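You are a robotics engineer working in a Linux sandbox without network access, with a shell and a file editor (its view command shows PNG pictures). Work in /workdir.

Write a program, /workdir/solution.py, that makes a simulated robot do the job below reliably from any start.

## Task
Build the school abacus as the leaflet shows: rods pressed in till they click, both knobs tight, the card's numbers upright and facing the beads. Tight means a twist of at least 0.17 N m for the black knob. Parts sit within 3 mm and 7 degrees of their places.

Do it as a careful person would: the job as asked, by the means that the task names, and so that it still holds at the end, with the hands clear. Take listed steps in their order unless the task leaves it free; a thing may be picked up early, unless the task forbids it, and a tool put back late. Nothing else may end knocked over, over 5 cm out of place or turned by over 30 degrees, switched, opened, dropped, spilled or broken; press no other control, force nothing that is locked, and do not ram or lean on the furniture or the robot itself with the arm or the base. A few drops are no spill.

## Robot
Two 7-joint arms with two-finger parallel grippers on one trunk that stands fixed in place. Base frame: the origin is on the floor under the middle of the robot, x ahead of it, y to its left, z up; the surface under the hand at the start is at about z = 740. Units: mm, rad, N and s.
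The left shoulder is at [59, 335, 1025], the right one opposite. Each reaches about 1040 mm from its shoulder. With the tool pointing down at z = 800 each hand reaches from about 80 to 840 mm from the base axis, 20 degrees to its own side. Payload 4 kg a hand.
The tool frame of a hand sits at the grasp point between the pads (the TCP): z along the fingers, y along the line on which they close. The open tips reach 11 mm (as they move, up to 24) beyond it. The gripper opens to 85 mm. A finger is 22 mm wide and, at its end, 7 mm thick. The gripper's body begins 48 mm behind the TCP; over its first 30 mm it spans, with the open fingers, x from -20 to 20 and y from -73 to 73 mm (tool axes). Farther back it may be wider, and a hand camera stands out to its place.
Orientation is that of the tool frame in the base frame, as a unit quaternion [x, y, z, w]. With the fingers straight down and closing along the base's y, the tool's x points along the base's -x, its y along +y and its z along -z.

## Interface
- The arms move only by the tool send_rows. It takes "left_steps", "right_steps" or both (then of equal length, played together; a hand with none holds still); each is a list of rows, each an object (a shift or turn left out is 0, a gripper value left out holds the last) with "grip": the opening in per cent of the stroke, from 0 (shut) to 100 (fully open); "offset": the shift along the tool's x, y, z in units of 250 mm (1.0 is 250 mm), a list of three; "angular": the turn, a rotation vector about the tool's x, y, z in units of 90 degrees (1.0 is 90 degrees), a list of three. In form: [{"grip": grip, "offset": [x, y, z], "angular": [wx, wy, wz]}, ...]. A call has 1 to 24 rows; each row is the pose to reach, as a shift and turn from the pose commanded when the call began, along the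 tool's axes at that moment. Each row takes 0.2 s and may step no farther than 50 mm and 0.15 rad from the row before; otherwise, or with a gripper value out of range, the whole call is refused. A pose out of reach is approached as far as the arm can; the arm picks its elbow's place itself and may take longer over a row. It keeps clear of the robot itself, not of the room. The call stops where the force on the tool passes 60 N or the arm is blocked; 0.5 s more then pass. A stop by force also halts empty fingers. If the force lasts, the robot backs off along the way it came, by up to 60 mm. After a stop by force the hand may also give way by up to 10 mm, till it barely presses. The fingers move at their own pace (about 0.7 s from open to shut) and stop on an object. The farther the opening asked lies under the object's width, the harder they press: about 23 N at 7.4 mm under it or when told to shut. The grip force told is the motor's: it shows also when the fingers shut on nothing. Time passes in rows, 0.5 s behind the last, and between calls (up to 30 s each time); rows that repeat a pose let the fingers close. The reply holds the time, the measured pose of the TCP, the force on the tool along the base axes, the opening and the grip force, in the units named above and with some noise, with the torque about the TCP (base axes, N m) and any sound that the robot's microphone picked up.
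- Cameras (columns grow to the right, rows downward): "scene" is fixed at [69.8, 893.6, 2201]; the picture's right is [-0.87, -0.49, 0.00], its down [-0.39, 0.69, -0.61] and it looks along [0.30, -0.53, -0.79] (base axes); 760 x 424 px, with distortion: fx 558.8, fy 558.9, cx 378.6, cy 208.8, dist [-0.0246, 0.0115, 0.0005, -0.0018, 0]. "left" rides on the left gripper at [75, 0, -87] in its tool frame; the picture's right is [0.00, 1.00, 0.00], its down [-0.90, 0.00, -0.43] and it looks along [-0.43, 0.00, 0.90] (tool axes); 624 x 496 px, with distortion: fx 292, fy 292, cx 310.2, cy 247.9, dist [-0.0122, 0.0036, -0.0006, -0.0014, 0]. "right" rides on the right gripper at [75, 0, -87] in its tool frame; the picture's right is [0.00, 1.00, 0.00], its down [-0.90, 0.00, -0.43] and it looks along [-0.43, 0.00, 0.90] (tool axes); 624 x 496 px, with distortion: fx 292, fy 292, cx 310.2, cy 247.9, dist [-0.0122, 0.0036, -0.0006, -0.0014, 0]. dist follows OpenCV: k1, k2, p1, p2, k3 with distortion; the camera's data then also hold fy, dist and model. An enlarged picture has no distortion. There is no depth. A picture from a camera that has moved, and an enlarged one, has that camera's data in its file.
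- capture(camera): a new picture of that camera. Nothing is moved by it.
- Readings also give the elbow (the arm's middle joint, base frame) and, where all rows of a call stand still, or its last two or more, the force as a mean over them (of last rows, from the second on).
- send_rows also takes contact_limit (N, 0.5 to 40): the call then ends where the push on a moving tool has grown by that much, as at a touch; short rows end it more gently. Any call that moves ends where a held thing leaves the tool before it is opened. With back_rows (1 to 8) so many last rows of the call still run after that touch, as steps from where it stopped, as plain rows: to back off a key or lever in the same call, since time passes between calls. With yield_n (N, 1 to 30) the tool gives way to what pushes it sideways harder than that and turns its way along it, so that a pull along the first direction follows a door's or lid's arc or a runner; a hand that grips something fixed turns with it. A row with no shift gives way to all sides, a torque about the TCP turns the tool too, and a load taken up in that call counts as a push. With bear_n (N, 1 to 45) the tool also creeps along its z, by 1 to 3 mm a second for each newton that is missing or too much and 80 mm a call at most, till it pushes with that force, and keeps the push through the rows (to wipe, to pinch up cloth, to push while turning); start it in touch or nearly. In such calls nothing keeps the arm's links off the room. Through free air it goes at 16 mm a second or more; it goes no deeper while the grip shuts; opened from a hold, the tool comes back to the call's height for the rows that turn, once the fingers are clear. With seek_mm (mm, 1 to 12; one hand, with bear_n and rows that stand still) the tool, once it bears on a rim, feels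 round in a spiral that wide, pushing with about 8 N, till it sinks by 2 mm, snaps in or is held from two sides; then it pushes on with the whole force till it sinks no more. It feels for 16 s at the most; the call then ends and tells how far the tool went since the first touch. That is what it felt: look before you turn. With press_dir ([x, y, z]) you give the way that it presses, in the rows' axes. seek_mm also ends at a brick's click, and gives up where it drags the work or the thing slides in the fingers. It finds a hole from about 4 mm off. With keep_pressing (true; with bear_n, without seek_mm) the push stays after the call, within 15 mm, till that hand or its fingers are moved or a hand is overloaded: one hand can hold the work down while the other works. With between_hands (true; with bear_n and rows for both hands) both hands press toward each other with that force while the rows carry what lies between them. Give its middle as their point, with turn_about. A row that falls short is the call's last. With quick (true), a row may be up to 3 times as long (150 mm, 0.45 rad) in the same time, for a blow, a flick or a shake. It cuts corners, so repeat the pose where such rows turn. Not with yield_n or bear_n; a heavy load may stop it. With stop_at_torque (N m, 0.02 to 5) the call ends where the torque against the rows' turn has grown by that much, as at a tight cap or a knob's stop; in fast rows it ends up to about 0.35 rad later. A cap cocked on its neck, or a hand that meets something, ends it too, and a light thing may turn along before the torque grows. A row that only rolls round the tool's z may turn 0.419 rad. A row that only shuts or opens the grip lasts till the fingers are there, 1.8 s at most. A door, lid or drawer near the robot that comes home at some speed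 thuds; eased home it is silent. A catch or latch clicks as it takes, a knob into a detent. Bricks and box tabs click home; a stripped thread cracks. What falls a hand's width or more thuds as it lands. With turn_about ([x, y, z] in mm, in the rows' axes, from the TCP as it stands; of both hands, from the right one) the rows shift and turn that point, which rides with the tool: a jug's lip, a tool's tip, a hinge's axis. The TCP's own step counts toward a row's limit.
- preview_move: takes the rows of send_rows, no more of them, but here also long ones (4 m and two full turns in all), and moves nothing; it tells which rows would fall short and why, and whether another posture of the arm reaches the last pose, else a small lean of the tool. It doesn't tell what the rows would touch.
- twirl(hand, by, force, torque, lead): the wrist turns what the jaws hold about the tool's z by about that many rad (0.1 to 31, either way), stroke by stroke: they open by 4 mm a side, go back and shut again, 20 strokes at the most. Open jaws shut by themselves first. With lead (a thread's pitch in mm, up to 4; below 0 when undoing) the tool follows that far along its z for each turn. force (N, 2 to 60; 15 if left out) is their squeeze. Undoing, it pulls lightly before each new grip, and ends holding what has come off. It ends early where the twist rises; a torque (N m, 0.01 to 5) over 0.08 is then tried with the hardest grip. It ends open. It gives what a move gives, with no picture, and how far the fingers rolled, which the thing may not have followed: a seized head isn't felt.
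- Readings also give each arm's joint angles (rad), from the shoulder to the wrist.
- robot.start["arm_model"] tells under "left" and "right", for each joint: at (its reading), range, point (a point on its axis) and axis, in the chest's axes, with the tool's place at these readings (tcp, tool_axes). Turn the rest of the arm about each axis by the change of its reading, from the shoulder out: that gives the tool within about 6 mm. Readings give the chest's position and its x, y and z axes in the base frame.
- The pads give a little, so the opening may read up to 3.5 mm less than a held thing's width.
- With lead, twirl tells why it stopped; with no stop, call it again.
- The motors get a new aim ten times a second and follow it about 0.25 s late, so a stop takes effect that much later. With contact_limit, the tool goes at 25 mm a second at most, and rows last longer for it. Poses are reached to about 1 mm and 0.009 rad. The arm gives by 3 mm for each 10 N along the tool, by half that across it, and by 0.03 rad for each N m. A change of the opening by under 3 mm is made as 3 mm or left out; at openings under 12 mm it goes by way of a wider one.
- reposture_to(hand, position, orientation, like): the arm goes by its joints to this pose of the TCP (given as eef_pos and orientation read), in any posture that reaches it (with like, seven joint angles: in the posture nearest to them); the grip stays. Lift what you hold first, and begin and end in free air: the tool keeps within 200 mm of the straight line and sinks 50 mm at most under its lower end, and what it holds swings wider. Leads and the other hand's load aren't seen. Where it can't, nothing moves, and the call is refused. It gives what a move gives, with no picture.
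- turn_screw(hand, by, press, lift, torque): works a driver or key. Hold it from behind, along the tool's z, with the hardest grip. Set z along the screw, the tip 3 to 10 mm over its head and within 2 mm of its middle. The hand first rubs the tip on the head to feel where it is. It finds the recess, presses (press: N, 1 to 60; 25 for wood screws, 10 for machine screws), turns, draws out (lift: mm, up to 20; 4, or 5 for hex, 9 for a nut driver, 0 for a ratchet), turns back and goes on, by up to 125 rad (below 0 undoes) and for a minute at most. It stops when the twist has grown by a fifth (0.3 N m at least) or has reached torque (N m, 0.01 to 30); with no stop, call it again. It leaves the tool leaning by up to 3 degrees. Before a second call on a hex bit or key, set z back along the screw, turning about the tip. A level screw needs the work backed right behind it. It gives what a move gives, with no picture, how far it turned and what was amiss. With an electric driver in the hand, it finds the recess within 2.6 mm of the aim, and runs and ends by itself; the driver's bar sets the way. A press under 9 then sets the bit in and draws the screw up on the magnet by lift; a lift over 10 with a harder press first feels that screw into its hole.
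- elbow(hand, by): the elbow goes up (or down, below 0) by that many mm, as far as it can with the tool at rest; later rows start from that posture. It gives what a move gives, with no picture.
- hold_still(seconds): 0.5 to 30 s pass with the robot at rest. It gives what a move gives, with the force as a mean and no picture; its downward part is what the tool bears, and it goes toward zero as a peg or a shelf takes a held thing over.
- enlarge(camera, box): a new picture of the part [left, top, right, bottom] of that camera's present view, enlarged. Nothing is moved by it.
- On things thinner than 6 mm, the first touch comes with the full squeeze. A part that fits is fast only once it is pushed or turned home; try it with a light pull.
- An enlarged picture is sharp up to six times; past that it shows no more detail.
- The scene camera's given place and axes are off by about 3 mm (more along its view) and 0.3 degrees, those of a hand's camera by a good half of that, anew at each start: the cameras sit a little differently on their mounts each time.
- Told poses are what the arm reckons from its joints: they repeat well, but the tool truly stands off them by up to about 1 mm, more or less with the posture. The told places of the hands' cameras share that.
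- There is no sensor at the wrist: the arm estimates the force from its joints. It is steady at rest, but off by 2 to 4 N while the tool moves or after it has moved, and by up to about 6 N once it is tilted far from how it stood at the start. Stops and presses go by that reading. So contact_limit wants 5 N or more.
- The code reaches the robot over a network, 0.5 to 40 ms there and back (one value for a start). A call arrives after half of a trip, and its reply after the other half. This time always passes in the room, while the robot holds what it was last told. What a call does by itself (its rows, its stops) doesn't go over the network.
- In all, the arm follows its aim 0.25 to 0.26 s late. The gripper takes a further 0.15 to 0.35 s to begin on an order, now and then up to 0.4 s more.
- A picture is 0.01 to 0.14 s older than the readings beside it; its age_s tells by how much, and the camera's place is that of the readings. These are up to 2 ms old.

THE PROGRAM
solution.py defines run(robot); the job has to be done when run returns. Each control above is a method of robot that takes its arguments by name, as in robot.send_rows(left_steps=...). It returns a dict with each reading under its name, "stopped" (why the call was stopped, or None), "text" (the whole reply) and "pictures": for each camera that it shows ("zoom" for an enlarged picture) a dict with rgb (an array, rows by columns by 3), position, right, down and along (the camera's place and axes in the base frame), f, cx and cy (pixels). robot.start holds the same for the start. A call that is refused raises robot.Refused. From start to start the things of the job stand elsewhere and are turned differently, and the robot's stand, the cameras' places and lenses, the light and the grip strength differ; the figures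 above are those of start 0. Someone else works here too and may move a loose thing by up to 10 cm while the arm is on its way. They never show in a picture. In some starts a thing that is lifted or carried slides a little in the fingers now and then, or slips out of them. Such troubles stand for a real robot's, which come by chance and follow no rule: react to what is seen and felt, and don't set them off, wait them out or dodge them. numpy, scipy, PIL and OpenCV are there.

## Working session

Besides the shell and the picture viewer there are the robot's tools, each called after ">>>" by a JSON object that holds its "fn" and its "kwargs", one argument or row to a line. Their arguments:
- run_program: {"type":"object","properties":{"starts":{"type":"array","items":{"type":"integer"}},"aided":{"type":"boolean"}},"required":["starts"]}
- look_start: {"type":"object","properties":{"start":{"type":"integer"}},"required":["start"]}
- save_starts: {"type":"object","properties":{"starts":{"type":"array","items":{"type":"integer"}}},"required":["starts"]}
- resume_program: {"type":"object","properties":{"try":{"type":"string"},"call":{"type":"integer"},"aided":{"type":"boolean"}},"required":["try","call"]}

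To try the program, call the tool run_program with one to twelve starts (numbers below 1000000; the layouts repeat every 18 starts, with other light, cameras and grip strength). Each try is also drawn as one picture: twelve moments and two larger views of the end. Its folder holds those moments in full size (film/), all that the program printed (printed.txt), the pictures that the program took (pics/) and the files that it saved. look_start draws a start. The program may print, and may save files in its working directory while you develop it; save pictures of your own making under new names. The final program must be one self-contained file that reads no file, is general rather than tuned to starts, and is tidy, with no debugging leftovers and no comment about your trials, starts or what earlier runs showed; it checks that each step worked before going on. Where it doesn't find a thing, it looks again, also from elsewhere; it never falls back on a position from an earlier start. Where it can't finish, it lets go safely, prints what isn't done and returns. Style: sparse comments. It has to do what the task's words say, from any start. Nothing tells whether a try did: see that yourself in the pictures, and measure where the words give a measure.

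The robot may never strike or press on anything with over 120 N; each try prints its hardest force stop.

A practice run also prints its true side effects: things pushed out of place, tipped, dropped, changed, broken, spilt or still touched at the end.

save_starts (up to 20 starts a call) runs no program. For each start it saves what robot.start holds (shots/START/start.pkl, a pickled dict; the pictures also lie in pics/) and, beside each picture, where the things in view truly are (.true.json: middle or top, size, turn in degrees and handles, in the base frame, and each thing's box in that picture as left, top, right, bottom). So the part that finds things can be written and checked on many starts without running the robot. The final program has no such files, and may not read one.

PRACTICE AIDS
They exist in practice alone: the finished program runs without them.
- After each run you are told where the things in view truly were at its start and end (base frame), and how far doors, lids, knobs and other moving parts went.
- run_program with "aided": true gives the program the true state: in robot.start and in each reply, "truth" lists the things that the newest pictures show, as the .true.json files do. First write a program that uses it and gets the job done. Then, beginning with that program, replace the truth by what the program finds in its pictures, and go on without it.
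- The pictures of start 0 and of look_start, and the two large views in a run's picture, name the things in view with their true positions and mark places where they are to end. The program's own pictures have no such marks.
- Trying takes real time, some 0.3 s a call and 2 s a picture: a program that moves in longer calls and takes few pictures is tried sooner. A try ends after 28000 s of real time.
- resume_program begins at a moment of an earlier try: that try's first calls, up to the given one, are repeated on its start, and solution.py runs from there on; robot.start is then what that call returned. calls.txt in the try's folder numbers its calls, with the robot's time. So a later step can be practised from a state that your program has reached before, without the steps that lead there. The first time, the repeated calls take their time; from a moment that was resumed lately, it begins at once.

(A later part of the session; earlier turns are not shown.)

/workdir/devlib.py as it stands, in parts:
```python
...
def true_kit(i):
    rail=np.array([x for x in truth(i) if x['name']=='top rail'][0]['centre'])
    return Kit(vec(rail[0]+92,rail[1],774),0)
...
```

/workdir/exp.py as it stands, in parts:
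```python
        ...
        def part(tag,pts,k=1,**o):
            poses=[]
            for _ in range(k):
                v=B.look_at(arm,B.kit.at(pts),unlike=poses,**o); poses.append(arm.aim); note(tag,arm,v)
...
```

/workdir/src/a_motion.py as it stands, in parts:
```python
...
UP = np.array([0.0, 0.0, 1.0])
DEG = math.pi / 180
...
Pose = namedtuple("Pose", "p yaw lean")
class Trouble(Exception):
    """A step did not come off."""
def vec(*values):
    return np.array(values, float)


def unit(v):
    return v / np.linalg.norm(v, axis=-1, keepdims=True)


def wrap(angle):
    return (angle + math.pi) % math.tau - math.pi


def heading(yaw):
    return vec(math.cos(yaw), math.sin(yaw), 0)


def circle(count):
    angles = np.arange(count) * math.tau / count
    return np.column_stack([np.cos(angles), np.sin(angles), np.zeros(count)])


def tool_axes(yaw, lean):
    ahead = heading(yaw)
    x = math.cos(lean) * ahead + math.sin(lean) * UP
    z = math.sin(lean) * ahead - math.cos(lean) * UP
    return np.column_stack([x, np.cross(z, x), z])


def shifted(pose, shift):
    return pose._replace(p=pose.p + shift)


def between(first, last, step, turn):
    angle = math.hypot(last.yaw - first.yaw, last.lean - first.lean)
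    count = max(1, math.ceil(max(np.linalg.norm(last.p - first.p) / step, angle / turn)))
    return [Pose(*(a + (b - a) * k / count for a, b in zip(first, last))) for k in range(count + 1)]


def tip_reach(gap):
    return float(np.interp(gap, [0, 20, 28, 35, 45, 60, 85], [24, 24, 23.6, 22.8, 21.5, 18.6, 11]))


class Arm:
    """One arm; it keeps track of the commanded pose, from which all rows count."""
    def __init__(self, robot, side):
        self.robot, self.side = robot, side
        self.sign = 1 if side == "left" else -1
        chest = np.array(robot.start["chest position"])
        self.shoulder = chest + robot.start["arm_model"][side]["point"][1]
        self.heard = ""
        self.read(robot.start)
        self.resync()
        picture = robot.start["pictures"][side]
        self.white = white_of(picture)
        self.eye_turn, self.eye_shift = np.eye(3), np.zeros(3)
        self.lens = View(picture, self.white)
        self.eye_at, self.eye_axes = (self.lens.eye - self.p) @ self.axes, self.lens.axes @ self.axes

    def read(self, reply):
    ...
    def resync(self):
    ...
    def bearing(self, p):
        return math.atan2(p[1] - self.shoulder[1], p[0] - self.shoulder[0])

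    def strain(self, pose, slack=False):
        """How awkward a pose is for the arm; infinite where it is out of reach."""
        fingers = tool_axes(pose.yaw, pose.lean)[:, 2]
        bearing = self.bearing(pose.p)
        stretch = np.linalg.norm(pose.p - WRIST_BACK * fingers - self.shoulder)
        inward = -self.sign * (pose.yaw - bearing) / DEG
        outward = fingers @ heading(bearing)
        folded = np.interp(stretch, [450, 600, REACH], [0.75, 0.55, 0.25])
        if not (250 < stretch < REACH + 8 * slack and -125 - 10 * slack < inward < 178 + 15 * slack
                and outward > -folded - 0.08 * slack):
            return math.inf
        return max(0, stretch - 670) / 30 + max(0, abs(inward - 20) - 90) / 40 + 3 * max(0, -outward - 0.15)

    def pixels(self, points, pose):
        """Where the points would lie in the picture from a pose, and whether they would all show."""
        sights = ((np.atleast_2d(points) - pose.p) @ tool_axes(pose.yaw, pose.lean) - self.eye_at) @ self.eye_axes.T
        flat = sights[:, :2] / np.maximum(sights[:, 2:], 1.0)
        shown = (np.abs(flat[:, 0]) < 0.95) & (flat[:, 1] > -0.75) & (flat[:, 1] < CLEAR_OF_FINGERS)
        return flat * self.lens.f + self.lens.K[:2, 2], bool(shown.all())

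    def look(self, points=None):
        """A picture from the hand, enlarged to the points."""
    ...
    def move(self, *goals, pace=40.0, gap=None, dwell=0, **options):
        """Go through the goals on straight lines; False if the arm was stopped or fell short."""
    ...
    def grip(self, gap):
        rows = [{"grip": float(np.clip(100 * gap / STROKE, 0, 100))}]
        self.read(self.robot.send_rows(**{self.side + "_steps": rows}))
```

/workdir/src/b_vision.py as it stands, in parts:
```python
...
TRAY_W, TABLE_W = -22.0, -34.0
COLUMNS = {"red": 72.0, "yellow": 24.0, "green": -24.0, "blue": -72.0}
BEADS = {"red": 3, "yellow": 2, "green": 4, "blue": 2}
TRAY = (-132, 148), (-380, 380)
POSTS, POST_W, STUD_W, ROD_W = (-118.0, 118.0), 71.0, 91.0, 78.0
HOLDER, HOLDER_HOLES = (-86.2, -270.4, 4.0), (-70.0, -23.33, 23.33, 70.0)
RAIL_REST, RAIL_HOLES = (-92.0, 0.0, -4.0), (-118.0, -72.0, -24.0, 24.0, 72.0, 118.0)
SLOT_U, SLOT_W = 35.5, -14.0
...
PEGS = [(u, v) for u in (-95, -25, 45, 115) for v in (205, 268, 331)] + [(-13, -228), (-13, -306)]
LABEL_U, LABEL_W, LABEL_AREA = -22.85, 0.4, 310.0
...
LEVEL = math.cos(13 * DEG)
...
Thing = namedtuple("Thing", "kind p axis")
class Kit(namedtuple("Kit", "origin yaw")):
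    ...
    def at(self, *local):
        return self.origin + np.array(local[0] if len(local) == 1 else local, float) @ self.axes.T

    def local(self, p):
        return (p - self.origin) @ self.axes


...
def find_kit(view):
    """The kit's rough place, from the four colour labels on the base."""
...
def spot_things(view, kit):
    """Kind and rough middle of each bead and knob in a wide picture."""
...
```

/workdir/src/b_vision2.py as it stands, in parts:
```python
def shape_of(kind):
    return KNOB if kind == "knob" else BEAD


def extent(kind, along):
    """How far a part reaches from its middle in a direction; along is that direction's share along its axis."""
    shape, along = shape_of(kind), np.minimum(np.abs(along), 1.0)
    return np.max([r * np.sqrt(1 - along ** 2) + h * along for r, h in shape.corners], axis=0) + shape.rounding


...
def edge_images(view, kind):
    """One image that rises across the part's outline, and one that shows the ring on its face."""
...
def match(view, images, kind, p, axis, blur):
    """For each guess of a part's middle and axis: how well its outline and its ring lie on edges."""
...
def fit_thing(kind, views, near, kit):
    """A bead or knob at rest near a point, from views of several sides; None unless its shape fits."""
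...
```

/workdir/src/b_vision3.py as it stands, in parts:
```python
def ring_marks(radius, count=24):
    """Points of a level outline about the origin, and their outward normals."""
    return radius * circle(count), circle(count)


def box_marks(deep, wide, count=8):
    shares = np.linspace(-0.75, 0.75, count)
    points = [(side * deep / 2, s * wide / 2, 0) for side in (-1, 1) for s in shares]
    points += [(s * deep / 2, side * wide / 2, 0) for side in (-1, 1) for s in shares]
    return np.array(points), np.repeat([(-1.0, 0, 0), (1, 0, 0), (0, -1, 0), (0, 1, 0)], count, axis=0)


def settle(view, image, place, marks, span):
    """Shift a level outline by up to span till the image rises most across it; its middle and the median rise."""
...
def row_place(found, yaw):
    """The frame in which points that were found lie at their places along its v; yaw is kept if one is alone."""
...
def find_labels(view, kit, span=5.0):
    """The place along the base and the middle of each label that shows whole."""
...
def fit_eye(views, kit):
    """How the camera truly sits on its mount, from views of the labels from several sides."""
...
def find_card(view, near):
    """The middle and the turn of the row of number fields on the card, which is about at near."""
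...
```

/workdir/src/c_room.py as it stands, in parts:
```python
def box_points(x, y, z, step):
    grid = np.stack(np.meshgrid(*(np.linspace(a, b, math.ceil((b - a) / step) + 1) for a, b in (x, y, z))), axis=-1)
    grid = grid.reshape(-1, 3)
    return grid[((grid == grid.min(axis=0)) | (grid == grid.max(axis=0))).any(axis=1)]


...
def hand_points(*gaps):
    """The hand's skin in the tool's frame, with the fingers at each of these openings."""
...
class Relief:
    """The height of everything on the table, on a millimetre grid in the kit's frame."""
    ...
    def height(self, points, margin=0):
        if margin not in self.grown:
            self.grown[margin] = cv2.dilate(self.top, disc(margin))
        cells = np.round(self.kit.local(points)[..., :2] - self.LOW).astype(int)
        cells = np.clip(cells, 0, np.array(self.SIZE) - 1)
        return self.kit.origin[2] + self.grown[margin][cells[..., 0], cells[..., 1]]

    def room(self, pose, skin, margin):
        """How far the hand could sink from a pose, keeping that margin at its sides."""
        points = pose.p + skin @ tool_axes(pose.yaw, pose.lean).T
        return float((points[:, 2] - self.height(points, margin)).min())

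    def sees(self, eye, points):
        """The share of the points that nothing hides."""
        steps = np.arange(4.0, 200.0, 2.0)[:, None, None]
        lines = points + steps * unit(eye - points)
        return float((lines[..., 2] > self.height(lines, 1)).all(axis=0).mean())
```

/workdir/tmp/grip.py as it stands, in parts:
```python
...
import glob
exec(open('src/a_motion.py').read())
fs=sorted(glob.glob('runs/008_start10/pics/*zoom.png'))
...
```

```bash
cd /workdir && python3 - <<'E'
s=open('src/b_vision3.py').read()
s+='''

def track(view, thing, ways, span, pivot=None):
    """Shift a part along the ways, and turn it about the pivot, till it fits the picture; the part and its score."""
    images, rng, count = edge_images(view, thing.kind), np.random.default_rng(0), len(ways)
    best, spread = np.zeros((15, count + 1)), vec(*span, 0.0 if pivot is None else 0.2)
    for blur in (2.0, 1.5, 1.1, 0.8, 0.6, 0.5, 0.5, 0.5):
        x = np.concatenate([best, best.repeat(19, axis=0) + spread * rng.standard_normal((285, count + 1))])
        p = thing.p + x[:, :count] @ np.array(ways)
        axes = Rotation.from_rotvec(x[:, count:] * (UP if pivot is None else pivot)).apply(thing.axis)
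        score = match(view, images, thing.kind, p, axes, blur)
        order = np.argsort(-score)
        best, spread = x[order[:15]], 0.6 * spread
    return Thing(thing.kind, p[order[0]], axes[order[0]]), float(score[order[0]])


def find_holder(view, kit):
    r, _, b = np.moveaxis(view.rgb, 2, 0)
    bare = -2 * np.clip((r - b) / (r + 0.1), 0, 0.3)
    middle, quality = settle(view, bare, Kit(kit.at(HOLDER), kit.yaw), box_marks(31, 170, 14), 6.0)
    return Kit(middle, kit.yaw) if quality > 0.15 else None


def find_rail(view, near):
    """The middle of the rail's top and its turn, from its holes."""
    shade = np.log(view.grey + 0.15)
    holes = [(v, *settle(view, shade, Kit(near.at(0, v, 0), near.yaw), ring_marks(4.1), 6.0)) for v in RAIL_HOLES]
    found = [(v, p) for v, p, quality in holes if quality > 0.2]
    return row_place(found, near.yaw) if len(found) >= 4 else None
'''
open('src/b_vision3.py','w').write(s)

s=open('src/a_motion.py').read()
s=s.replace('''def between(first''','''def holding(p, yaw, lean, hold):
    """The pose at which the point hold of the tool lies at p."""
    return Pose(p - tool_axes(yaw, lean) @ hold, yaw, lean)


def between(first''')
s=s.replace('''        return max(0, stretch - 670) / 30 + max(0, abs(inward - 20) - 90) / 40 + 3 * max(0, -outward - 0.15)
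''','''        return (max(0, stretch - 670) / 30 + max(0, abs(inward - 20) - 90) / 40
                + 3 * max(0, -outward - 0.15) + 4 * max(0, outward - 0.55))

    def effort(self, pose, lift):
        """The strain of working at a pose and of rising from it."""
        return max(self.strain(pose), self.strain(shifted(pose, lift * UP)))
''')
s=s.replace('''        self.heard = ""
''','''        self.heard = ""
        self.kit = None
''')
s+='''
    def rise(self, by, **options):
        return self.move(shifted(self.aim, by * UP), **options)

    def lower(self, z, pace=1.2):
        """Sink gently to the height z or till a touch that repeats; the height reached."""
        for _ in range(5):
            before = self.p[2]
            if self.move(shifted(self.aim, (z - self.aim.p[2]) * UP), pace=pace, contact_limit=6) \\
                    or before - self.p[2] < 1.0:
                break
            pace = 1.2
        return self.p[2]
'''
open('src/a_motion.py','w').write(s)
E
cat > src/d_bench.py <<'E'


class Bench:
    """What is known of the table, and how to move and look over it."""

    def __init__(self, robot):
        self.robot = robot
        self.left, self.right = self.arms = Arm(robot, "left"), Arm(robot, "right")
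        self.kit = None
        self.loose = []
        self.spare_rods = list(HOLDER_HOLES)
        self.rods = set()
        self.stacks = dict.fromkeys(COLUMNS, 0)
        self.rail = self.card = "at rest"
        self.knobs = set()
        self.parked = set()
        self.oriented = set()

    def relief(self, about=None, skip=None):
        blocks = [(*TRAY, TRAY_W), ((-39, 55), (-142, 142), -10), ((-32, 48), (-135, 135), 0),
                  ((-102, -70), (-356, -185), 4), ((78, 102), (-341, -199), -10)]
        blocks += [((-104, -81), (v - 5, v + 5), -14) for v in (-48, 48)]
        discs = [(u, v, 3, -14) for u, v in PEGS]
        discs += [(0, v, radius, w) for v in POSTS for radius, w in ((10, POST_W), (6, STUD_W))]
        discs += [(HOLDER[0] + 2, HOLDER[1] + v, 7, 70) for v in self.spare_rods]
        discs += [(0, COLUMNS[colour], 5, ROD_W) for colour in self.rods]
        discs += [(0, COLUMNS[colour], 15, 14 * count) for colour, count in self.stacks.items() if count]
        discs += [(0, v, 13, STUD_W + 14) for v in self.knobs]
        blocks += {"at rest": [((-104, -81), (-133, 133), -4)], "in hand": [],
                   "fitted": [((-11, 11), (-132, 132), POST_W + 10)]}[self.rail]
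        blocks += {"at rest": [((85, 104), (-368, -172), 104)], "in hand": [],
                   "fitted": [((22, 50), (-97, 97), 112)]}[self.card]
        for thing in self.loose:
            if thing is not skip:
                u, v, w = self.kit.local(thing.p)
                discs.append((u, v, 15, w + 12) if thing.axis is not None else (u, v, 18, -2))
        return Relief(self.kit, blocks, discs, 175 if about is None else max(175, self.kit.local(about)[0] + 20))

    def park(self, arm):
        if arm not in self.parked:
            self.route(arm, Pose(arm.shoulder + vec(320, arm.sign * 190, 25), -arm.sign * 60 * DEG, 0.0))
            self.parked.add(arm)

    def use(self, arm):
        """Clear the table of the other arm, and go by this arm's reckoning of the kit's place."""
        self.kit = arm.kit or self.kit
        self.park(self.right if arm is self.left else self.left)
        self.parked.discard(arm)

    def travel(self, arm, goal, **options):
        self.use(arm)
        self.route(arm, goal, **options)

    def route(self, arm, goal, load=None, gap=None, pace=45.0):
        """Up, over whatever stands between, and down to the goal; nearer the shoulder if need be."""
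        relief = self.relief(max(goal.p, arm.aim.p, key=lambda p: self.kit.local(p)[0]))
        skin = hand_points(*{round(arm.gap), round(gap or arm.gap)})
        skin = skin if load is None else np.concatenate([skin, load])
        hub = arm.shoulder + 450 * heading(arm.bearing((arm.aim.p + goal.p) / 2))

        def drawn_in(pose, by):
            way = (hub - pose.p) * (1, 1, 0)
            return shifted(pose, way * min(1, by / (np.linalg.norm(way) + 1e-6)))

        def safe_height(pose):
            lowest = (skin @ tool_axes(pose.yaw, pose.lean)[2]).min()
            return max(pose.p[2] - relief.room(pose, skin, 8) + 8, self.kit.origin[2] + 10 - lowest)

        for pull in (0, 70, 400):
            ends = [arm.aim, drawn_in(arm.aim, pull), drawn_in(goal, pull), goal] if pull else [arm.aim, goal]
            stops = [arm.aim]
            for leg in zip(ends, ends[1:]):
                level = max(safe_height(pose) for pose in between(*leg, 12.0, 0.1))
                stops += [shifted(pose, max(0, level - pose.p[2]) * UP) for pose in leg]
            stops.append(goal)
            if all(arm.strain(pose, slack=True) < math.inf
                   for leg in zip(stops, stops[1:]) for pose in between(*leg, 30.0, 0.2)):
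                break
        stops = [b for a, b in zip(stops, stops[1:])
                 if np.linalg.norm(b.p - a.p) + 100 * (abs(b.yaw - a.yaw) + abs(b.lean - a.lean)) > 0.5]
        if not arm.move(*stops[:-1], goal, gap=gap, pace=pace):
            raise Trouble("the arm was stopped on its way")

    def viewpoint(self, arm, spots, relief, tilt=22 * DEG, unlike=(), yaws=None, near=170, sides=circle(12)):
        """A pose from which the spots show, seen from another side than in the poses given as unlike."""
        middle = spots.mean(axis=0)
        taken = [(pose.p + tool_axes(pose.yaw, pose.lean) @ arm.eye_at - middle)[:2] for pose in unlike]
        yaws = yaws or [arm.aim.yaw] + [arm.bearing(middle) + turn * DEG for turn in (-90, -45, 0, 45, 90)]
        options = []
        for distance, side, yaw, lean in product((near, near + 50, near + 110), sides, yaws, (0, 12, 25, 40)):
            eye = middle + distance * (math.sin(tilt) * side + math.cos(tilt) * UP)
            pose = holding(eye, yaw, lean * DEG, arm.eye_at)
            cost = arm.strain(pose) + distance / 60 + abs(yaw - arm.aim.yaw) + np.linalg.norm(pose.p - arm.p) / 300
            cost += (lean / 40) ** 2 + sum(8 * max(0, unit(other) @ side[:2] + 0.45) for other in taken)
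            if cost < math.inf and arm.pixels(spots, pose)[1]:
                options.append((cost, pose, eye))
        best, least = None, math.inf
        for cost, pose, eye in sorted(options, key=lambda option: option[0]):
            if cost < least and relief.room(pose, hand_points(round(arm.gap)), 8) > 12:
                cost += 20 * (1 - relief.sees(eye, spots))
                if cost < least:
                    best, least = pose, cost
        if best is None:
            raise Trouble("there is no place to look from")
        return best

    def look_at(self, arm, spots, frame=None, skip=None, **options):
        pose = self.viewpoint(arm, spots, self.relief(spots.mean(axis=0), skip), **options)
        self.travel(arm, pose)
        return arm.look(spots if frame is None else frame)

    def search(self, arm, spots, find, what, **options):
        """What find makes of a picture of the spots; where it finds nothing, the hand looks from elsewhere."""
        poses = []
        for _ in range(3):
            found = find(self.look_at(arm, spots, unlike=poses, **options))
            if found is not None:
                return found
            poses.append(arm.aim)
            options = {"near": 230}
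        raise Trouble(f"{what} is not to be seen")

    def labels(self, margin=0):
        return self.kit.at([(LABEL_U + du, v + dv, 1) for v in COLUMNS.values()
                            for du in (-6 - margin, 4 + margin) for dv in (-13 - margin, 13 + margin)])

    def nearer(self, p):
        return min(self.arms, key=lambda arm: np.linalg.norm(p - arm.shoulder))

    def look_for_kit(self):
        for y, arm in product((None, 0, 200), self.arms):
            if y is not None:
                arm.move(Pose(vec(440, arm.sign * (200 + y), 1060), arm.aim.yaw, 0.0))
            self.kit = find_kit(arm.look())
            if self.kit is not None:
                return
        raise Trouble("the abacus's base is not to be seen")

    def calibrate(self, arm):
        views, poses = [], []
        for turn in (125, 60, 0, -80):
            yaws = [arm.bearing(self.kit.origin) - arm.sign * (turn + more) * DEG for more in (0, -15, 15, -30, 30)]
            views.append(self.look_at(arm, self.labels(), self.labels(10), yaws=yaws, unlike=poses[-1:],
                                      near=190, tilt=16 * DEG))
            poses.append(arm.aim)
            if len(views) == 1:
                self.kit = find_kit(views[0]) or self.kit
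        fit = fit_eye(views, self.kit)
        if fit is None:
            raise Trouble("the base's labels are not to be seen")
        arm.eye_turn, arm.eye_shift, arm.kit = fit
        self.kit = arm.kit
        self.oriented.add(arm)

    def orient(self, arm, also=()):
        """Find the base anew, for it has play in its frame; the picture also shows the given spots."""
        def find(view):
            found = find_labels(view, self.kit)
            if len(found) < 3:
                return None
            row = row_place(found, self.kit.yaw)
            self.kit = arm.kit = Kit(row.at(-LABEL_U, 0, -LABEL_W), row.yaw)
            self.oriented.add(arm)
            return view

        self.use(arm)
        return self.search(arm, np.array([*self.labels(), *also]), find, "the base", near=190, tilt=18 * DEG,
                           frame=np.array([*self.labels(8), *also]))

    def survey(self, u, v):
        """Note the loose things that show from high over that place."""
        eye = self.kit.at(u, v, 350)
        arm = self.nearer(eye)
        pose = holding(eye, self.kit.yaw, 25 * DEG, arm.eye_at)
        while arm.strain(pose) == math.inf and pose.p[0] > 300:
            pose = shifted(pose, -20 * heading(arm.bearing(pose.p)))
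        self.travel(arm, pose)
        for thing in spot_things(arm.look(), self.kit):
            if not any(t.kind == thing.kind and np.linalg.norm((t.p - thing.p)[:2]) < 22 for t in self.loose):
                self.loose.append(thing)

    def known(self, kind):
        """The loose things of a kind; where none is known, the table is searched anew."""
        for places in ([], [(-160, 200), (60, 200), (60, -200), (-160, -200)],
                       [(-60, -380), (150, -300), (120, 0), (-200, 0), (150, 300), (-60, 400)]):
            for u, v in places:
                self.survey(u, v)
                if any(thing.kind == kind for thing in self.loose):
                    break
            things = [thing for thing in self.loose if thing.kind == kind]
            if things:
                return things
        raise Trouble(f"no {kind} part is to be seen")

    def forget(self, thing):
        self.loose = [other for other in self.loose if other is not thing]

    def inspect(self, arm, thing):
        """Look at a thing from close by; None if it is not there."""
        views, poses = [], []
        count, tilt = (3, 30 * DEG) if thing.kind == "knob" else (2, 22 * DEG)
        while len(views) < count:
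            views.append(self.look_at(arm, thing.p + 16 * circle(8) + 6 * UP, thing.p + 36 * circle(8),
                                      skip=thing, unlike=poses, tilt=tilt))
            poses.append(arm.aim)
        self.forget(thing)
        seen = fit_thing(thing.kind, views, thing.p, self.kit)
        if seen is not None:
            self.loose = [t for t in self.loose if t.kind != seen.kind or np.linalg.norm((t.p - seen.p)[:2]) > 14]
            self.loose.append(seen)
        return seen
E
cat > src/e_plan.py <<'E'


# hold: where the part lies in the tool's frame; gap: the opening with which the fingers come.
Grasp = namedtuple("Grasp", "cost arm pose hold gap")
# above: the pose over the part's place; sink: how far the hand goes down from there.
Plan = namedtuple("Plan", "cost grasp above sink")
LEANS = [angle * DEG for angle in (0, 10, -10, 20, -20, 30, 40, -28, -35, 50)]


def cheapest(options):
    return min((option for option in options if option and option.cost < math.inf),
               key=lambda option: option.cost, default=None)


class Planner(Bench):
    """Chooses the arm and the hand's poses."""

    def all_yaws(self):
        return self.kit.yaw + np.arange(-225, 226, 15) * DEG

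    def grasp(self, arm, thing, relief, lean, yaws, centred=False):
        """The best way to take a bead or knob at this lean."""
        width = round(shape_of(thing.kind).width)
        tip, best = tip_reach(width), Grasp(math.inf, arm, None, None, None)
        for yaw in yaws:
            effort = arm.effort(holding(thing.p, yaw, lean, vec(0, 0, tip - 6.5)), 80)
            for across, margin in product([0] if centred else [0, -3, 3, -6, 6], (5, 3, 1)):
                cost, gap = effort + abs(across) / 4 + (5 - margin) ** 2 / 6, width + 5 + margin
                if cost < best.cost:
                    pose = holding(thing.p, yaw, lean, vec(across, 0, tip - 6.5))
                    pose = shifted(pose, max(0, 0.7 - relief.room(pose, hand_points(width, gap), margin)) * UP)
                    hold = (thing.p - pose.p) @ tool_axes(yaw, lean)
                    cost += (hold[2] - tip + 6.5) / 1.5
                    if cost < best.cost and tip - hold[2] > 3 and abs(hold[0]) < 7.5:
                        best = Grasp(cost, arm, pose, hold, gap)
        return best

    def plan_bead(self, thing):
        """From where a bead lies flat straight on to its rod."""
        relief, ahead = self.relief(thing.p, thing), self.relief()
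        tip = self.kit.at(0, COLUMNS[thing.kind], ROD_W + 12)
        drop = ROD_W + 12 - 14 * self.stacks[thing.kind] - 8.5
        plans = []
        for arm, lean in product(self.arms, LEANS[:7]):
            if plans and cheapest(plans).cost < abs(lean) / (20 * DEG):
                continue
            grasp = self.grasp(arm, thing, relief, lean, self.all_yaws())
            for yaw in self.all_yaws() if grasp.pose else ():
                above = holding(tip, yaw, lean, grasp.hold)
                cost = grasp.cost + arm.effort(above, 15) + abs(lean) / (20 * DEG) + abs(yaw - grasp.pose.yaw) / 8
                if cost < math.inf:
                    sink = min(drop, ahead.room(above, hand_points(28, 36), 3) - 3)
                    if sink > 35:
                        plans.append(Plan(cost + (drop - sink) / 20 + 0.5 * (arm in self.parked), grasp, above, sink))
        return cheapest(plans)

    def plan_knob(self, thing, v):
        """From where a knob stands upright straight on to the post at v."""
        relief, plans = self.relief(thing.p, thing), []
        for arm in self.arms:
            grasp = self.grasp(arm, thing, relief, 0.0, self.all_yaws(), centred=True)
            if grasp.pose:
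                top = self.kit.at(0, v, STUD_W + 12)
                above = holding(top, arm.bearing(top) + arm.sign * 20 * DEG, 0.0, grasp.hold)
                plans.append(Plan(grasp.cost + 2 * arm.effort(above, 10), grasp, above, None))
        return cheapest(plans)

    def plan_relay(self, thing, onward):
        """To a free place on the tray, turned so that it comes to lie flat, or a knob on its side first."""
        relief, options = self.relief(thing.p, thing), []
        facing = math.atan2(thing.axis[1], thing.axis[0]) + math.tau * vec(-1, 0, 1)
        ways = [self.all_yaws()] if abs(thing.axis[2]) > LEVEL else [facing, facing + math.pi]
        for arm, lean, yaws in product(self.arms, LEANS, ways):
            grasp = self.grasp(arm, thing, relief, lean, yaws)
            for down in LEANS if grasp.pose else ():
                tilt = math.atan2(thing.axis @ heading(grasp.pose.yaw), thing.axis[2])
                left = wrap(tilt + lean - down) if thing.kind == "knob" else wrap(2 * (tilt + lean - down)) / 2
                rest = math.copysign(90 * DEG, left) if thing.kind == "knob" and abs(tilt) > 115 * DEG else 0.0
                if abs(left - rest) < (16 if rest else 28) * DEG:
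                    cost = grasp.cost + abs(left - rest) / (12 * DEG) + (abs(lean) + abs(down)) / (50 * DEG)
                    options.append((cost, grasp, down, left, rest))
        plans = []
        for cost, grasp, down, left, rest in sorted(options, key=lambda option: option[0]):
            if not plans or cost < cheapest(plans).cost - 1:
                plan = self.free_place(thing, grasp, down, left, rest, onward)
                plans += [plan._replace(cost=plan.cost + cost)] if plan else []
        return cheapest(plans)

    def free_place(self, thing, grasp, lean, tilt, rest, onward):
        arm, relief = grasp.arm, self.relief(None, thing)
        spots = self.kit.at([(u, v, TRAY_W) for u in range(-100, 101, 10) for v in range(-350, 351, 10)])
        spots = spots[relief.height(spots, 32) < spots[:, 2] + 1]
        _, first = np.unique(np.round(self.kit.local(spots) / 40), axis=0, return_index=True)
        skin = hand_points(round(shape_of(thing.kind).width), 42)
        options = []
        for spot, yaw in product(spots[first], self.all_yaws()[::2]):
            pose = holding(spot + (extent(thing.kind, math.cos(tilt)) + 1) * UP, yaw, lean, grasp.hold)
            cost = arm.effort(pose, 80) + np.linalg.norm(spot - self.kit.origin) / 300 + abs(yaw - grasp.pose.yaw) / 8
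            options.append((cost, spot, pose))
        barred = set()
        for cost, spot, pose in sorted(options, key=lambda option: option[0]):
            lack = max(0, 0.7 - relief.room(pose, skin, 8)) if cost < math.inf and tuple(spot) not in barred else 99
            if lack < 5:
                after = Thing(thing.kind, spot + extent(thing.kind, math.cos(rest)) * UP, UP)
                if not rest and not onward(after):
                    barred.add(tuple(spot))
                elif not rest or any(self.grasp(other, after, relief, math.copysign(30 * DEG, -rest),
                                                [pose.yaw]).cost < 4 for other in self.arms):
                    return Plan(cost + lack / 3, grasp, shifted(pose, (lack + 20) * UP), 20)
        return None

    def plan_carry(self, source, target, depth, gap, sink, turns=False):
        """For a part that is gripped across the kit's u at source, and set in from target; turns: it is round."""
        relief, hold, plans = self.relief(), vec(0, 0, depth), []
        for arm, side, lean in product(self.arms, (90 * DEG, -90 * DEG), LEANS[:7]):
            pose = holding(source.origin, source.yaw + side, lean, hold)
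            grasp = Grasp(arm.effort(pose, 30) + abs(lean) / (15 * DEG), arm, pose, hold, gap)
            for yaw in self.all_yaws() if turns else [target.yaw + side]:
                above = holding(target.origin, yaw, lean, hold)
                cost = grasp.cost + arm.effort(above, 10) + abs(yaw - pose.yaw) / 8
                if cost < math.inf and relief.room(above, hand_points(gap), 3) > sink:
                    plans.append(Plan(cost, grasp, above, sink))
        if not plans:
            raise Trouble("neither arm reaches it")
        return cheapest(plans)
E
cat > src/f_job.py <<'E'


def spiral(pitch, reach, stretch=1.0):
    """Offsets on a honeycomb, the nearest first; stretch favours the first axis."""
    points = pitch * np.array([(a + b / 2, b * 0.866) for a in range(-9, 10) for b in range(-9, 10)])
    far = np.linalg.norm(points / (stretch, 1), axis=1)
    return points[np.argsort(far, kind="stable")][:np.count_nonzero(far <= reach)]


class Job(Planner):
    """The steps of the leaflet."""

    def __init__(self, robot):
        super().__init__(robot)
        self.held = None
        self.holder = None
        self.unpressed = []

    def attempt(self, what, step, *args):
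        for _ in range(6):
            try:
                return step(*args)
            except (Trouble, self.robot.Refused) as trouble:
                print(f"{what}: {trouble}")
                self.let_go()
        raise Trouble(f"{what} did not come off")

    def let_go(self):
        """Put back what the hand holds."""
        if self.held is not None:
            (grasp, load), self.held = self.held, None
            arm = grasp.arm
            if arm.gap > 1:
                self.travel(arm, shifted(grasp.pose, 35 * UP), load=load)
                arm.lower(grasp.pose.p[2], pace=4)
            arm.grip(grasp.gap)

    def take(self, grasp, width, outline, lift):
        """Grip a part from the pose over it and lift it; outline: points on the part."""
        arm = grasp.arm
        arm.move(grasp.pose, pace=6, contact_limit=6) or arm.lower(grasp.pose.p[2])
        if arm.p[2] > grasp.pose.p[2] + 2.5:
            arm.rise(lift)
            raise Trouble("something is in the fingers' way")
        arm.grip(0)
        if not max(0.7, width - 4.5) < arm.gap < width + 1.5:
            arm.grip(grasp.gap)
            raise Trouble("the grip missed")
        self.held = grasp._replace(pose=arm.aim), (outline - arm.aim.p) @ arm.aim_axes
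        arm.rise(lift, pace=10)
        self.check_grip(width)

    def check_grip(self, width):
        if not max(0.7, width - 4.5) < self.held[0].arm.gap < width + 1.5:
            raise Trouble("the part has slipped")

    def carry(self, goal):
        grasp, load = self.held
        self.travel(grasp.arm, goal, load=load, pace=35.0)

    def release(self, gap):
        arm, self.held = self.held[0].arm, None
        arm.grip(gap)
        self.oriented.clear()

    def feel_in(self, arm, rim, depth, offsets):
        """Lower the held part into its seat; where it lands on the rim, lift it and try next to that place."""
        start, queue, tried = arm.aim, [tuple(offset) for offset in offsets], []
        axes = tool_axes(start.yaw, 0.0)[:, :2]
        while queue:
            offset = queue.pop(0)
            arm.move(start._replace(p=start.p + axes @ offset + (arm.aim.p[2] - start.p[2]) * UP))
            level = arm.lower(rim - depth - 3)
            if level < rim - depth + 3.5:
                return
            if arm.gap < 0.7:
                raise Trouble("the part has slipped")
            arm.rise(3 + (0 if abs(level - rim) < 2 else max(depth, rim - level)))
            rim = max(rim, level)
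            tried = sorted(tried + [(level, offset)])
            if tried[0][0] < rim - depth + 3.5:
                queue.insert(0, tried.pop(0)[1])
        raise Trouble("the part does not go in")

    def ready(self, plan_of):
        """A plan made with the working arm's own reckoning of the base's place."""
        arm = plan_of().grasp.arm
        self.use(arm)
        if arm not in self.oriented:
            self.orient(arm)
        return arm

    def set_up(self):
        self.look_for_kit()
        for arm in self.arms:
            self.calibrate(arm)
            for u in (-160, 60):
                self.survey(u, 200 * arm.sign)

    def stand_rod(self, colour):
        hole = self.spare_rods[-1]

        def plan():
            holder = self.holder or Kit(self.kit.at(HOLDER), self.kit.yaw)
            return self.plan_carry(Kit(holder.at(0.7, hole, 52), holder.yaw),
                                   Kit(self.kit.at(0, COLUMNS[colour], 78 + 12), self.kit.yaw), 8, 24, 28, turns=True)

        arm = self.ready(plan)
        if self.holder is None:
            spots = self.kit.at(box_points((-22, 22), (-92, 92), (1, 2), 200) + HOLDER)
            self.holder = self.search(arm, spots, lambda view: find_holder(view, self.kit), "the rods' holder",
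                                      near=220, tilt=2 * DEG)
        _, grasp, above, _ = plan()
        self.travel(arm, shifted(grasp.pose, 40 * UP), gap=grasp.gap)
        self.take(grasp, 6, self.holder.at(box_points((-4, 4), (hole - 4, hole + 4), (-26, 66), 8)), 34)
        self.spare_rods.remove(hole)
        arm.heard = ""
        self.carry(above)
        self.feel_in(arm, above.p[2] - 12, 13, spiral(1.1, 2.3, 1.5))
        self.release(grasp.gap)
        self.rods.add(colour)
        arm.rise(40)
        if "snap" not in arm.heard:
            self.unpressed.append(colour)

    def press_rod(self, colour):
        hold = vec(0, 3.5, tip_reach(0) + 6)

        def plan():
            top = self.kit.at(0, COLUMNS[colour], ROD_W)
            poses = [(arm, holding(top, arm.bearing(top) - arm.sign * 30 * DEG, lean, hold))
                     for arm in self.arms for lean in (0, 10 * DEG)]
            return cheapest(Plan(arm.effort(pose, 10) + 10 * pose.lean + 0.5 * (arm in self.parked),
                                 Grasp(0, arm, pose, hold, 0), pose, None) for arm, pose in poses)

        arm = self.ready(plan)
        above = plan().above
        self.travel(arm, above, gap=0)
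        arm.heard = ""
        for force in (20, 40):
            arm.move(shifted(above, -(10 + 0.75 * force) * UP), pace=2.5, contact_limit=force)
            arm.move(above)
            if "snap" in arm.heard:
                return
        self.orient(arm)
        raise Trouble("the rod has not clicked")

    def pick(self, thing, grasp):
        """Take a bead or knob, if it still lies where it was seen."""
        arm = grasp.arm
        self.travel(arm, shifted(grasp.pose, 35 * UP), gap=grasp.gap)
        seen, score = track(arm.look(thing.p + 26 * circle(8)), thing, np.eye(3)[:2], (2, 2))
        self.forget(thing)
        self.loose.append(thing._replace(axis=None))
        if score < 0.15 or np.linalg.norm(seen.p - thing.p) > 4:
            raise Trouble("the part has been moved")
        self.take(grasp, shape_of(thing.kind).width, thing.p + box_points(*[(-14, 14)] * 3, 7), 25)
        self.loose.pop()
        self.loose_again = thing._replace(axis=None)

    def fetch(self, kind, direct):
        """Take up a bead or knob so that it can go straight to its place; the plan for that."""
        def outlook(thing):
            others, self.loose = self.loose, [other for other in self.loose if other is not thing]
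            floor = self.relief().height(thing.p)
            plan = direct(Thing(kind, vec(*thing.p[:2], min(floor, self.kit.origin[2] + TRAY_W) + extent(kind, 1.0)), UP))
            self.loose = others
            return (plan.cost, plan.grasp.arm, thing) if plan else (50, self.nearer(thing.p), thing)

        thing = None
        for _ in range(8):
            _, arm, thing = min(map(outlook, [thing] if thing else self.known(kind)), key=lambda option: option[0])
            thing = self.inspect(arm, thing)
            if thing is None:
                continue
            if thing.axis[2] > LEVEL and direct(thing):
                self.ready(lambda: direct(thing))
                plan = direct(thing)
                self.pick(thing, plan.grasp)
                return plan
            thing = self.relay(thing, direct)
        raise Trouble("no such part could be taken")

    def relay(self, thing, direct):
        others, self.loose = self.loose, [other for other in self.loose if other is not thing]
        plan = self.plan_relay(thing, direct)
        self.loose = others
        if plan is None:
            raise Trouble("there is no room to take the part")
        arm = plan.grasp.arm
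        self.pick(thing, plan.grasp)
        self.carry(plan.above)
        arm.lower(plan.above.p[2] - plan.sink, pace=4)
        moved = Thing(thing.kind, arm.p + arm.axes @ plan.grasp.hold, None)
        self.held = None
        arm.grip(42)
        arm.rise(25, pace=10)
        self.loose.append(moved)
        return moved

    def in_hand(self, kind, plan):
        """Where the held part truly is."""
        arm = plan.grasp.arm
        thing = Thing(kind, arm.p + arm.axes @ plan.grasp.hold, UP)
        return track(arm.look(thing.p + 24 * circle(8)), thing, [heading(arm.aim.yaw), UP], (2, 2), arm.axes[:, 1])

    def thread_bead(self, colour):
        plan = self.fetch(colour, self.plan_bead)
        arm = plan.grasp.arm
        self.carry(shifted(plan.above, 8 * UP))
        self.in_hand(colour, plan)
        self.feel_in(arm, plan.above.p[2] - 5, 14, spiral(2.0, 3.0, 1.5))
        arm.lower(plan.above.p[2] - plan.sink, pace=4)
        self.in_hand(colour, plan)
        self.release(36)
        self.stacks[colour] += 1
        arm.move(shifted(plan.above, 5 * UP), pace=25)
        top = self.kit.at(0, COLUMNS[colour], 14 * self.stacks[colour] - 7)
        view = self.orient(arm, top + 18 * circle(8) + 9 * UP)
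        track(view, Thing(colour, self.kit.at(0, COLUMNS[colour], 14 * self.stacks[colour] - 7), UP), [UP], (10,))

    def fit_rail(self):
        def plan():
            return self.plan_carry(Kit(rail.at(0, 0, -5), rail.yaw),
                                   Kit(self.kit.at(0, 0, STUD_W + 5 + 10), self.kit.yaw), 17, 40, 32)

        rail = Kit(self.kit.at(RAIL_REST), self.kit.yaw)
        arm = self.ready(plan)
        spots = rail.at(box_points((-16, 16), (-134, 134), (1, 2), 300))
        rail = self.search(arm, spots, lambda view: find_rail(view, rail), "the rail", near=200, tilt=8 * DEG)
        _, grasp, above, _ = plan()
        self.travel(arm, shifted(grasp.pose, 30 * UP), gap=grasp.gap)
        self.take(grasp, 22, rail.at(box_points((-11, 11), (-132, 132), (-10, 0), 8)), 20)
        self.rail = "in hand"
        self.carry(above)
        arm.look()
        self.feel_in(arm, above.p[2] - 10, 20, spiral(1.5, 3.0, 1.3))
        self.release(grasp.gap)
        self.rail = "fitted"
        arm.rise(30)

    def screw_knob(self, v):
        plan = self.fetch("knob", lambda thing: self.plan_knob(thing, v))
        arm = plan.grasp.arm
        self.carry(shifted(plan.above, 8 * UP))
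        self.in_hand("knob", plan)
        self.feel_in(arm, plan.above.p[2] - 7, 9, spiral(1.2, 2.6, 1.3))
        self.held = None
        self.knobs.add(v)
        self.oriented.clear()
        for _ in range(6):
            arm.read(self.robot.twirl(hand=arm.side, by=31, force=15, torque=0.27, lead=1))
            arm.resync()
            if "twist at the wrist rose" in arm.reply["text"]:
                break
            arm.move(Pose(vec(*plan.above.p[:2], arm.aim.p[2]), arm.aim.yaw, 0.0))
        arm.rise(30, gap=45)

    def insert_card(self):
        def plan():
            return self.plan_carry(Kit(card.at(-2.5, 0, -10), card.yaw),
                                   Kit(self.kit.at(SLOT_U, 0, 102.7 + 12), self.kit.yaw), 12, 20, 28)

        card = Kit(self.kit.at(92, -270, 90.7), self.kit.yaw)
        self.card = "in hand"
        arm = plan().grasp.arm
        self.card = "at rest"
        self.orient(arm)
        spots = card.at(box_points((-12, -10), (-100, 100), (-18, 18), 300))
        card = self.search(arm, spots, lambda view: find_card(view, card), "the card", near=170, tilt=25 * DEG,
                           sides=[-heading(card.yaw)])
        card = Kit(vec(*card.origin[:2], self.kit.origin[2] + 90.7), self.kit.yaw)
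        _, grasp, above, _ = plan()
        self.travel(arm, shifted(grasp.pose, 35 * UP), gap=grasp.gap)
        self.take(grasp, 3, card.at(box_points((-5, 0), (-95, 95), (-112.7, 12.3), 8)), 20)
        self.card = "in hand"
        self.carry(above)
        arm.look()
        self.feel_in(arm, above.p[2] - 12, 14, spiral(1.2, 3.0))
        arm.move(shifted(arm.aim, 1.5 * heading(self.kit.yaw)))
        self.release(14)
        self.card = "fitted"
        arm.rise(40, pace=15)
        card = Kit(self.kit.at(SLOT_U - 1.5, 0, 112.7 + SLOT_W), self.kit.yaw)
        spots = card.at(box_points((-16, -14), (-100, 100), (-18, 18), 300))
        self.search(arm, spots, lambda view: find_card(view, card), "the card", near=170, tilt=25 * DEG,
                    sides=[-heading(card.yaw)])


def run(robot):
    job = Job(robot)
    steps = [("finding the kit", job.set_up)]
    steps += [(f"standing the {colour} column's rod", job.stand_rod, colour) for colour in COLUMNS]
    steps += [(f"pressing in the {colour} column's rod", job.press_rod, colour) for colour in reversed(COLUMNS)]
    steps += [(f"threading {colour} bead {k + 1}", job.thread_bead, colour)
              for colour, count in BEADS.items() for k in range(count)]
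    steps += [("fitting the top rail", job.fit_rail)]
    steps += [(f"tightening the {side} knob", job.screw_knob, v) for side, v in zip(("right", "left"), POSTS)]
    steps += [("standing the card in its slot", job.insert_card)]
    try:
        while steps:
            job.attempt(*steps[0])
            steps.pop(0)
    except (Trouble, robot.Refused):
        print("Not done: " + "; ".join(step[0] for step in steps))
    for arm in job.arms if job.kit else ():
        job.park(arm)
E
```

```text
(no output)
```

```bash
cd /workdir && python3 - <<'E'
def sub(f,a,b,n=1):
    s=open(f).read(); assert s.count(a)>=1,(f,a); open(f,'w').write(s.replace(a,b) if n==0 else s.replace(a,b,n))
d='src/d_bench.py'; j='src/f_job.py'
sub(d,'self.rail = self.card = "at rest"','self.rail_on, self.card = False, "at rest"')
sub(d,'''        blocks += {"at rest": [((-104, -81), (-133, 133), -4)], "in hand": [],
                   "fitted": [((-11, 11), (-132, 132), POST_W + 10)]}[self.rail]
''','''        blocks += [((-11, 11), (-132, 132), POST_W + 10) if self.rail_on else ((-104, -81), (-133, 133), -4)]
''')
sub(d,'if thing is not skip:','if skip is None or not alike(thing, skip, 14):')
sub(d,'if not any(t.kind == thing.kind and np.linalg.norm((t.p - thing.p)[:2]) < 22 for t in self.loose):','if not any(alike(thing, other, 22) for other in self.loose):')
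sub(d,'self.loose = [other for other in self.loose if other is not thing]','self.loose = [other for other in self.loose if not alike(thing, other, 14)]')
sub(d,'''            self.loose = [t for t in self.loose if t.kind != seen.kind or np.linalg.norm((t.p - seen.p)[:2]) > 14]
''','''            self.forget(seen)
''')
sub('src/b_vision2.py','def extent(','''def alike(thing, other, within):
    return thing.kind == other.kind and np.linalg.norm((thing.p - other.p)[:2]) < within


def extent(''')
sub(j,'self.unpressed = []','self.clicked = set()')
sub(j,'''        if "snap" not in arm.heard:
            self.unpressed.append(colour)
''','''        if "snap" in arm.heard:
            self.clicked.add(colour)
''')
sub(j,'''        hold = vec(0, 3.5, tip_reach(0) + 6)
''','''        if colour in self.clicked:
            return
        hold = vec(0, 3.5, tip_reach(0) + 6)
''')
sub(j,'''        self.spare_rods.remove(hole)
        arm.heard''','''        arm.heard''')
sub(j,'''        self.rods.add(colour)
''','''        self.spare_rods.remove(hole)
        self.rods.add(colour)
''')
sub(j,'''        self.loose.pop()
        self.loose_again = thing._replace(axis=None)
''','')
sub(j,'''            others, self.loose = self.loose, [other for other in self.loose if other is not thing]
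            floor = self.relief().height(thing.p)
            plan = direct(Thing(kind, vec(*thing.p[:2], min(floor, self.kit.origin[2] + TRAY_W) + extent(kind, 1.0)), UP))
            self.loose = others
''','''            floor = min(self.relief(thing.p, thing).height(thing.p), self.kit.origin[2] + TRAY_W)
            plan = direct(Thing(kind, vec(*thing.p[:2], floor + extent(kind, 1.0)), UP))
''')
sub(j,'''        others, self.loose = self.loose, [other for other in self.loose if other is not thing]
        plan = self.plan_relay(thing, direct)
        self.loose = others
''','''        plan = self.plan_relay(thing, direct)
''')
sub(j,'''        self.loose.append(moved)
''','''        self.loose[-1] = moved
''')
sub(j,'''        self.release(36)
''','''        self.release(36)
        self.loose.pop()
''')
sub(j,'''        self.held = None
        self.knobs.add(v)
''','''        self.held = None
        self.loose.pop()
        self.knobs.add(v)
''')
sub(j,'''        self.rail = "in hand"
''','')
sub(j,'self.rail = "fitted"','self.rail_on = True')
sub(j,'''        self.card = "in hand"
        arm = plan().grasp.arm
        self.card = "at rest"
        self.orient(arm)
''','''        arm = self.ready(plan)
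''')
sub(j,'''            arm.grip(grasp.gap)

    def take''','''            arm.grip(grasp.gap)
            if self.card == "in hand":
                self.card = "at rest"

    def take''')
E
cat > fake.py <<'E'
from devlib import *
import devlib, time, copy, traceback
G=devlib.__dict__
class Refused(Exception): pass
class Fake:
    Refused=Refused
    def __init__(s,i):
        s.start=pickle.load(open(f'shots/{i}/start.pkl','rb')); s.r={k:v for k,v in s.start.items() if k!='pictures'}
        s.t=0; s.width=0; s.calls=0; s.worst=0
    def send_rows(s,left_steps=None,right_steps=None,**o):
        side='left' if left_steps else 'right'; rows=left_steps or right_steps
        assert len(rows)<=24
        p=np.array(s.r[side+'_eef_pos']); R=Rotation.from_quat(s.r[side+'_orientation'])
        lo,lr=np.zeros(3),Rotation.identity()
        for row in rows:
            off=250*np.array(row.get('offset',[0,0,0.])); rot=Rotation.from_rotvec(np.array(row.get('angular',[0,0,0.]))*math.pi/2)
            assert np.linalg.norm(off-lo)<=50 and (rot*lr.inv()).magnitude()<=0.15
            lo,lr=off,rot
            if 'grip' in row: s.r[side+'_finger_gap']=max(row['grip']*0.85,s.width if row['grip']==0 else 0)
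        s.r[side+'_eef_pos']=(p+R.apply(lo)).tolist(); s.r[side+'_orientation']=(R*lr).as_quat().tolist()
        s.t+=0.2*len(rows)+0.5; s.calls+=1
        return dict(s.r,stopped=None,text='heard: snap' if o.get('contact_limit',0)>=20 else '')
    def twirl(s,hand,**o):
        return dict(s.r,stopped='x',text='the twist at the wrist rose')
def play(i,seed=0,knobs=None,verbose=True):
    rng=np.random.default_rng(seed+i); robot=Fake(i); kit=true_kit(i); T={}
    for c in ('scene','left','right'):
        for t in json.load(open(f'shots/{i}/pics/000_{c}.true.json'))['things']:
            if 'bead' in t['name']: T[tuple(t['centre'])]=t
    world=[]
    for t in T.values():
        p=np.array(t['centre'],float); tilt=t['tilt']%180; tilt=min(tilt,180-tilt)*DEG; u,v,_=kit.local(p)
        az=rng.uniform(0,6.28)
        if 0<tilt<80*DEG: az=[math.pi,0,math.pi/2,-math.pi/2][int(np.argmax([-132-u,u-148,v-380,-380-v]))]
        world.append(Thing(t['name'].split()[0],p,math.cos(tilt)*UP+math.sin(tilt)*heading(az)))
    job=Job(robot); job.kit=kit
    def rk():
        while True:
            u,v=rng.uniform(-175,130),rng.uniform(-430,-150); p=kit.at(u,v,0); R=job.relief(); h=R.height(p)
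            if R.height(p,14)<=h and h<753 and all(np.linalg.norm((p-t.p)[:2])>27 for t in world): return vec(p[0],p[1],h+9)
    for k in range(2): world.append(Thing('knob',rk(),UP*(1 if rng.random()<0.7 else -1)))
    log=[]
    def setup():
        for a in job.arms: a.kit=kit
        job.loose=[Thing(t.kind,vec(*t.p[:2],754),None) for t in world]
    job.set_up=setup
    Arm.look=lambda self,points=None: None
    Arm.resync0=getattr(Arm,'resync0',Arm.resync)
    def resync(self):
        if hasattr(self,'aim'):
            yaw=self.aim.yaw; Arm.resync0(self); self.aim=self.aim._replace(yaw=yaw+wrap(self.aim.yaw-yaw))
        else: Arm.resync0(self)
    Arm.resync=resync
    G['find_labels']=lambda view,k,span=5:[(v,kit.at(LABEL_U,v,LABEL_W)) for v in COLUMNS.values()]
    G['find_holder']=lambda view,k:Kit(kit.at(HOLDER),0); G['find_rail']=G['find_card']=lambda view,near:near
    G['track']=lambda view,thing,*a,**k:(thing,1.0)
    G['fit_thing']=lambda kind,views,near,k:min((t for t in world if t.kind==kind),key=lambda t:np.linalg.norm(t.p-near))
    st={}
    take0=job.take
    def take(grasp,width,*a):
        robot.width=width; take0(grasp,width,*a); robot.width=0
        g=grasp; log.append('%s%d%s'%(g.arm.side[0],round(g.pose.lean/DEG),'' if g.cost<2.5 else '(%.0f)'%g.cost))
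    job.take=take
    pick0=job.pick
    def pick(thing,grasp):
        pick0(thing,grasp); world[:]=[t for t in world if t is not thing]; st['axis']=thing.axis@grasp.arm.axes
    job.pick=pick
    pr0=job.plan_relay
    def pr(thing,on):
        t0=time.time(); plan=pr0(thing,on); st['plan']=plan
        log.append('[%s %s tilt %.0f %s %.0fs]'%(thing.kind,kit.local(thing.p)[:2].round().astype(int),math.acos(thing.axis[2])/DEG,plan and 'down %.0f c%.1f'%(plan.above.lean/DEG,plan.cost),time.time()-t0)); return plan
    job.plan_relay=pr
    relay0=job.relay
    def relay(thing,direct):
        m=relay0(thing,direct); a=st['plan'].grasp.arm.axes@st['axis']
        a=a*np.sign(a[2]) if m.kind!='knob' else a
        a=UP if a[2]>0.75 else unit(a*(1,1,0)) if abs(a[2])<0.4 else None
        world.append(Thing(m.kind,vec(*m.p[:2],752+extent(m.kind,a[2])),a)); return m
    job.relay=relay
    mv=Arm.__dict__.get('move0') or Arm.move; Arm.move0=mv
    def move(self,*goals,**o):
        for a,b in zip((self.aim,)+goals,goals):
            if any(self.strain(p,True)==math.inf for p in between(a,b,30,0.2)): log.append('UNREACH%s'%np.round([*b.p,b.yaw/DEG,b.lean/DEG])); break
        return mv(self,*goals,**o)
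    Arm.move=move
    J=G['Job']; G['Job']=lambda r:job
    t0=time.time()
    try: run(robot)
    finally: G['Job']=J
    print(i,kit.origin[:2],'sim %.0f cpu %.0f calls %d'%(robot.t,time.time()-t0,robot.calls),' '.join(log),flush=True)
if __name__=='__main__':
    for i in eval(sys.argv[1]): play(i,int(sys.argv[2]) if len(sys.argv)>2 else 0)
E
timeout 500 python3 fake.py "[0,16]"
```

```text
standing the red column's rod: the base is not to be seen
standing the yellow column's rod: the base is not to be seen
standing the green column's rod: the base is not to be seen
standing the blue column's rod: the base is not to be seen
pressing in the blue column's rod: the base is not to be seen
threading red bead 1: the base is not to be seen
threading red bead 1: the base is not to be seen
threading red bead 1: the base is not to be seen
threading red bead 1: the base is not to be seen
threading red bead 1: the base is not to be seen
threading red bead 1: the base is not to be seen
Not done: threading red bead 1; threading red bead 2; threading red bead 3; threading yellow bead 1; threading yellow bead 2; threading green bead 1; threading green bead 2; threading green bead 3; threading green bead 4; threading blue bead 1; threading blue bead 2; fitting the top rail; tightening the right knob; tightening the left knob; standing the card in its slot
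0 [552. -60.] sim 270 cpu 67 calls 152 r0 r0 r0 r0 l0 [red [-141  125] tilt 51 down 0 c2.9 2s] r50 r0 [red [161 353] tilt 34 down 50 c4.7 1s] l20 l0
standing the red column's rod: the base is not to be seen
standing the yellow column's rod: the base is not to be seen
standing the green column's rod: the base is not to be seen
standing the blue column's rod: the base is not to be seen
pressing in the blue column's rod: the base is not to be seen
threading red bead 1: the base is not to be seen
threading red bead 1: the base is not to be seen
threading red bead 1: the base is not to be seen
threading red bead 1: the base is not to be seen
threading red bead 1: the base is not to be seenTraceback (most recent call last):
  File "/workdir/fake.py", line 92, in <module>
    for i in eval(sys.argv[1]): play(i,int(sys.argv[2]) if len(sys.argv)>2 else 0)
                                ~~~~^^^^^^^^^^^^^^^^^^^^^^^^^^^^^^^^^^^^^^^^^^^^^^
  File "/workdir/fake.py", line 88, in play
    try: run(robot)
         ~~~^^^^^^^
  File "/workdir/src/f_job.py", line 298, in run
    job.attempt(*steps[0])
    ~~~~~~~~~~~^^^^^^^^^^^
  File "/workdir/src/f_job.py", line 22, in attempt
    return step(*args)
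  File "/workdir/src/f_job.py", line 206, in thread_bead
    plan = self.fetch(colour, self.plan_bead)
  File "/workdir/src/f_job.py", line 172, in fetch
    _, arm, thing = min(map(outlook, [thing] if thing else self.known(kind)), key=lambda option: option[0])
                                                           ~~~~~~~~~~^^^^^^
  File "/workdir/src/d_bench.py", line 186, in known
    self.survey(u, v)
    ~~~~~~~~~~~^^^^^^
  File "/workdir/src/d_bench.py", line 177, in survey
    for thing in spot_things(arm.look(), self.kit):
                 ~~~~~~~~~~~^^^^^^^^^^^^^^^^^^^^^^
  File "/workdir/src/b_vision.py", line 160, in spot_things
    sights = (grid - view.eye) @ view.axes.T
                     ^^^^^^^^
AttributeError: 'NoneType' object has no attribute 'eye'
```

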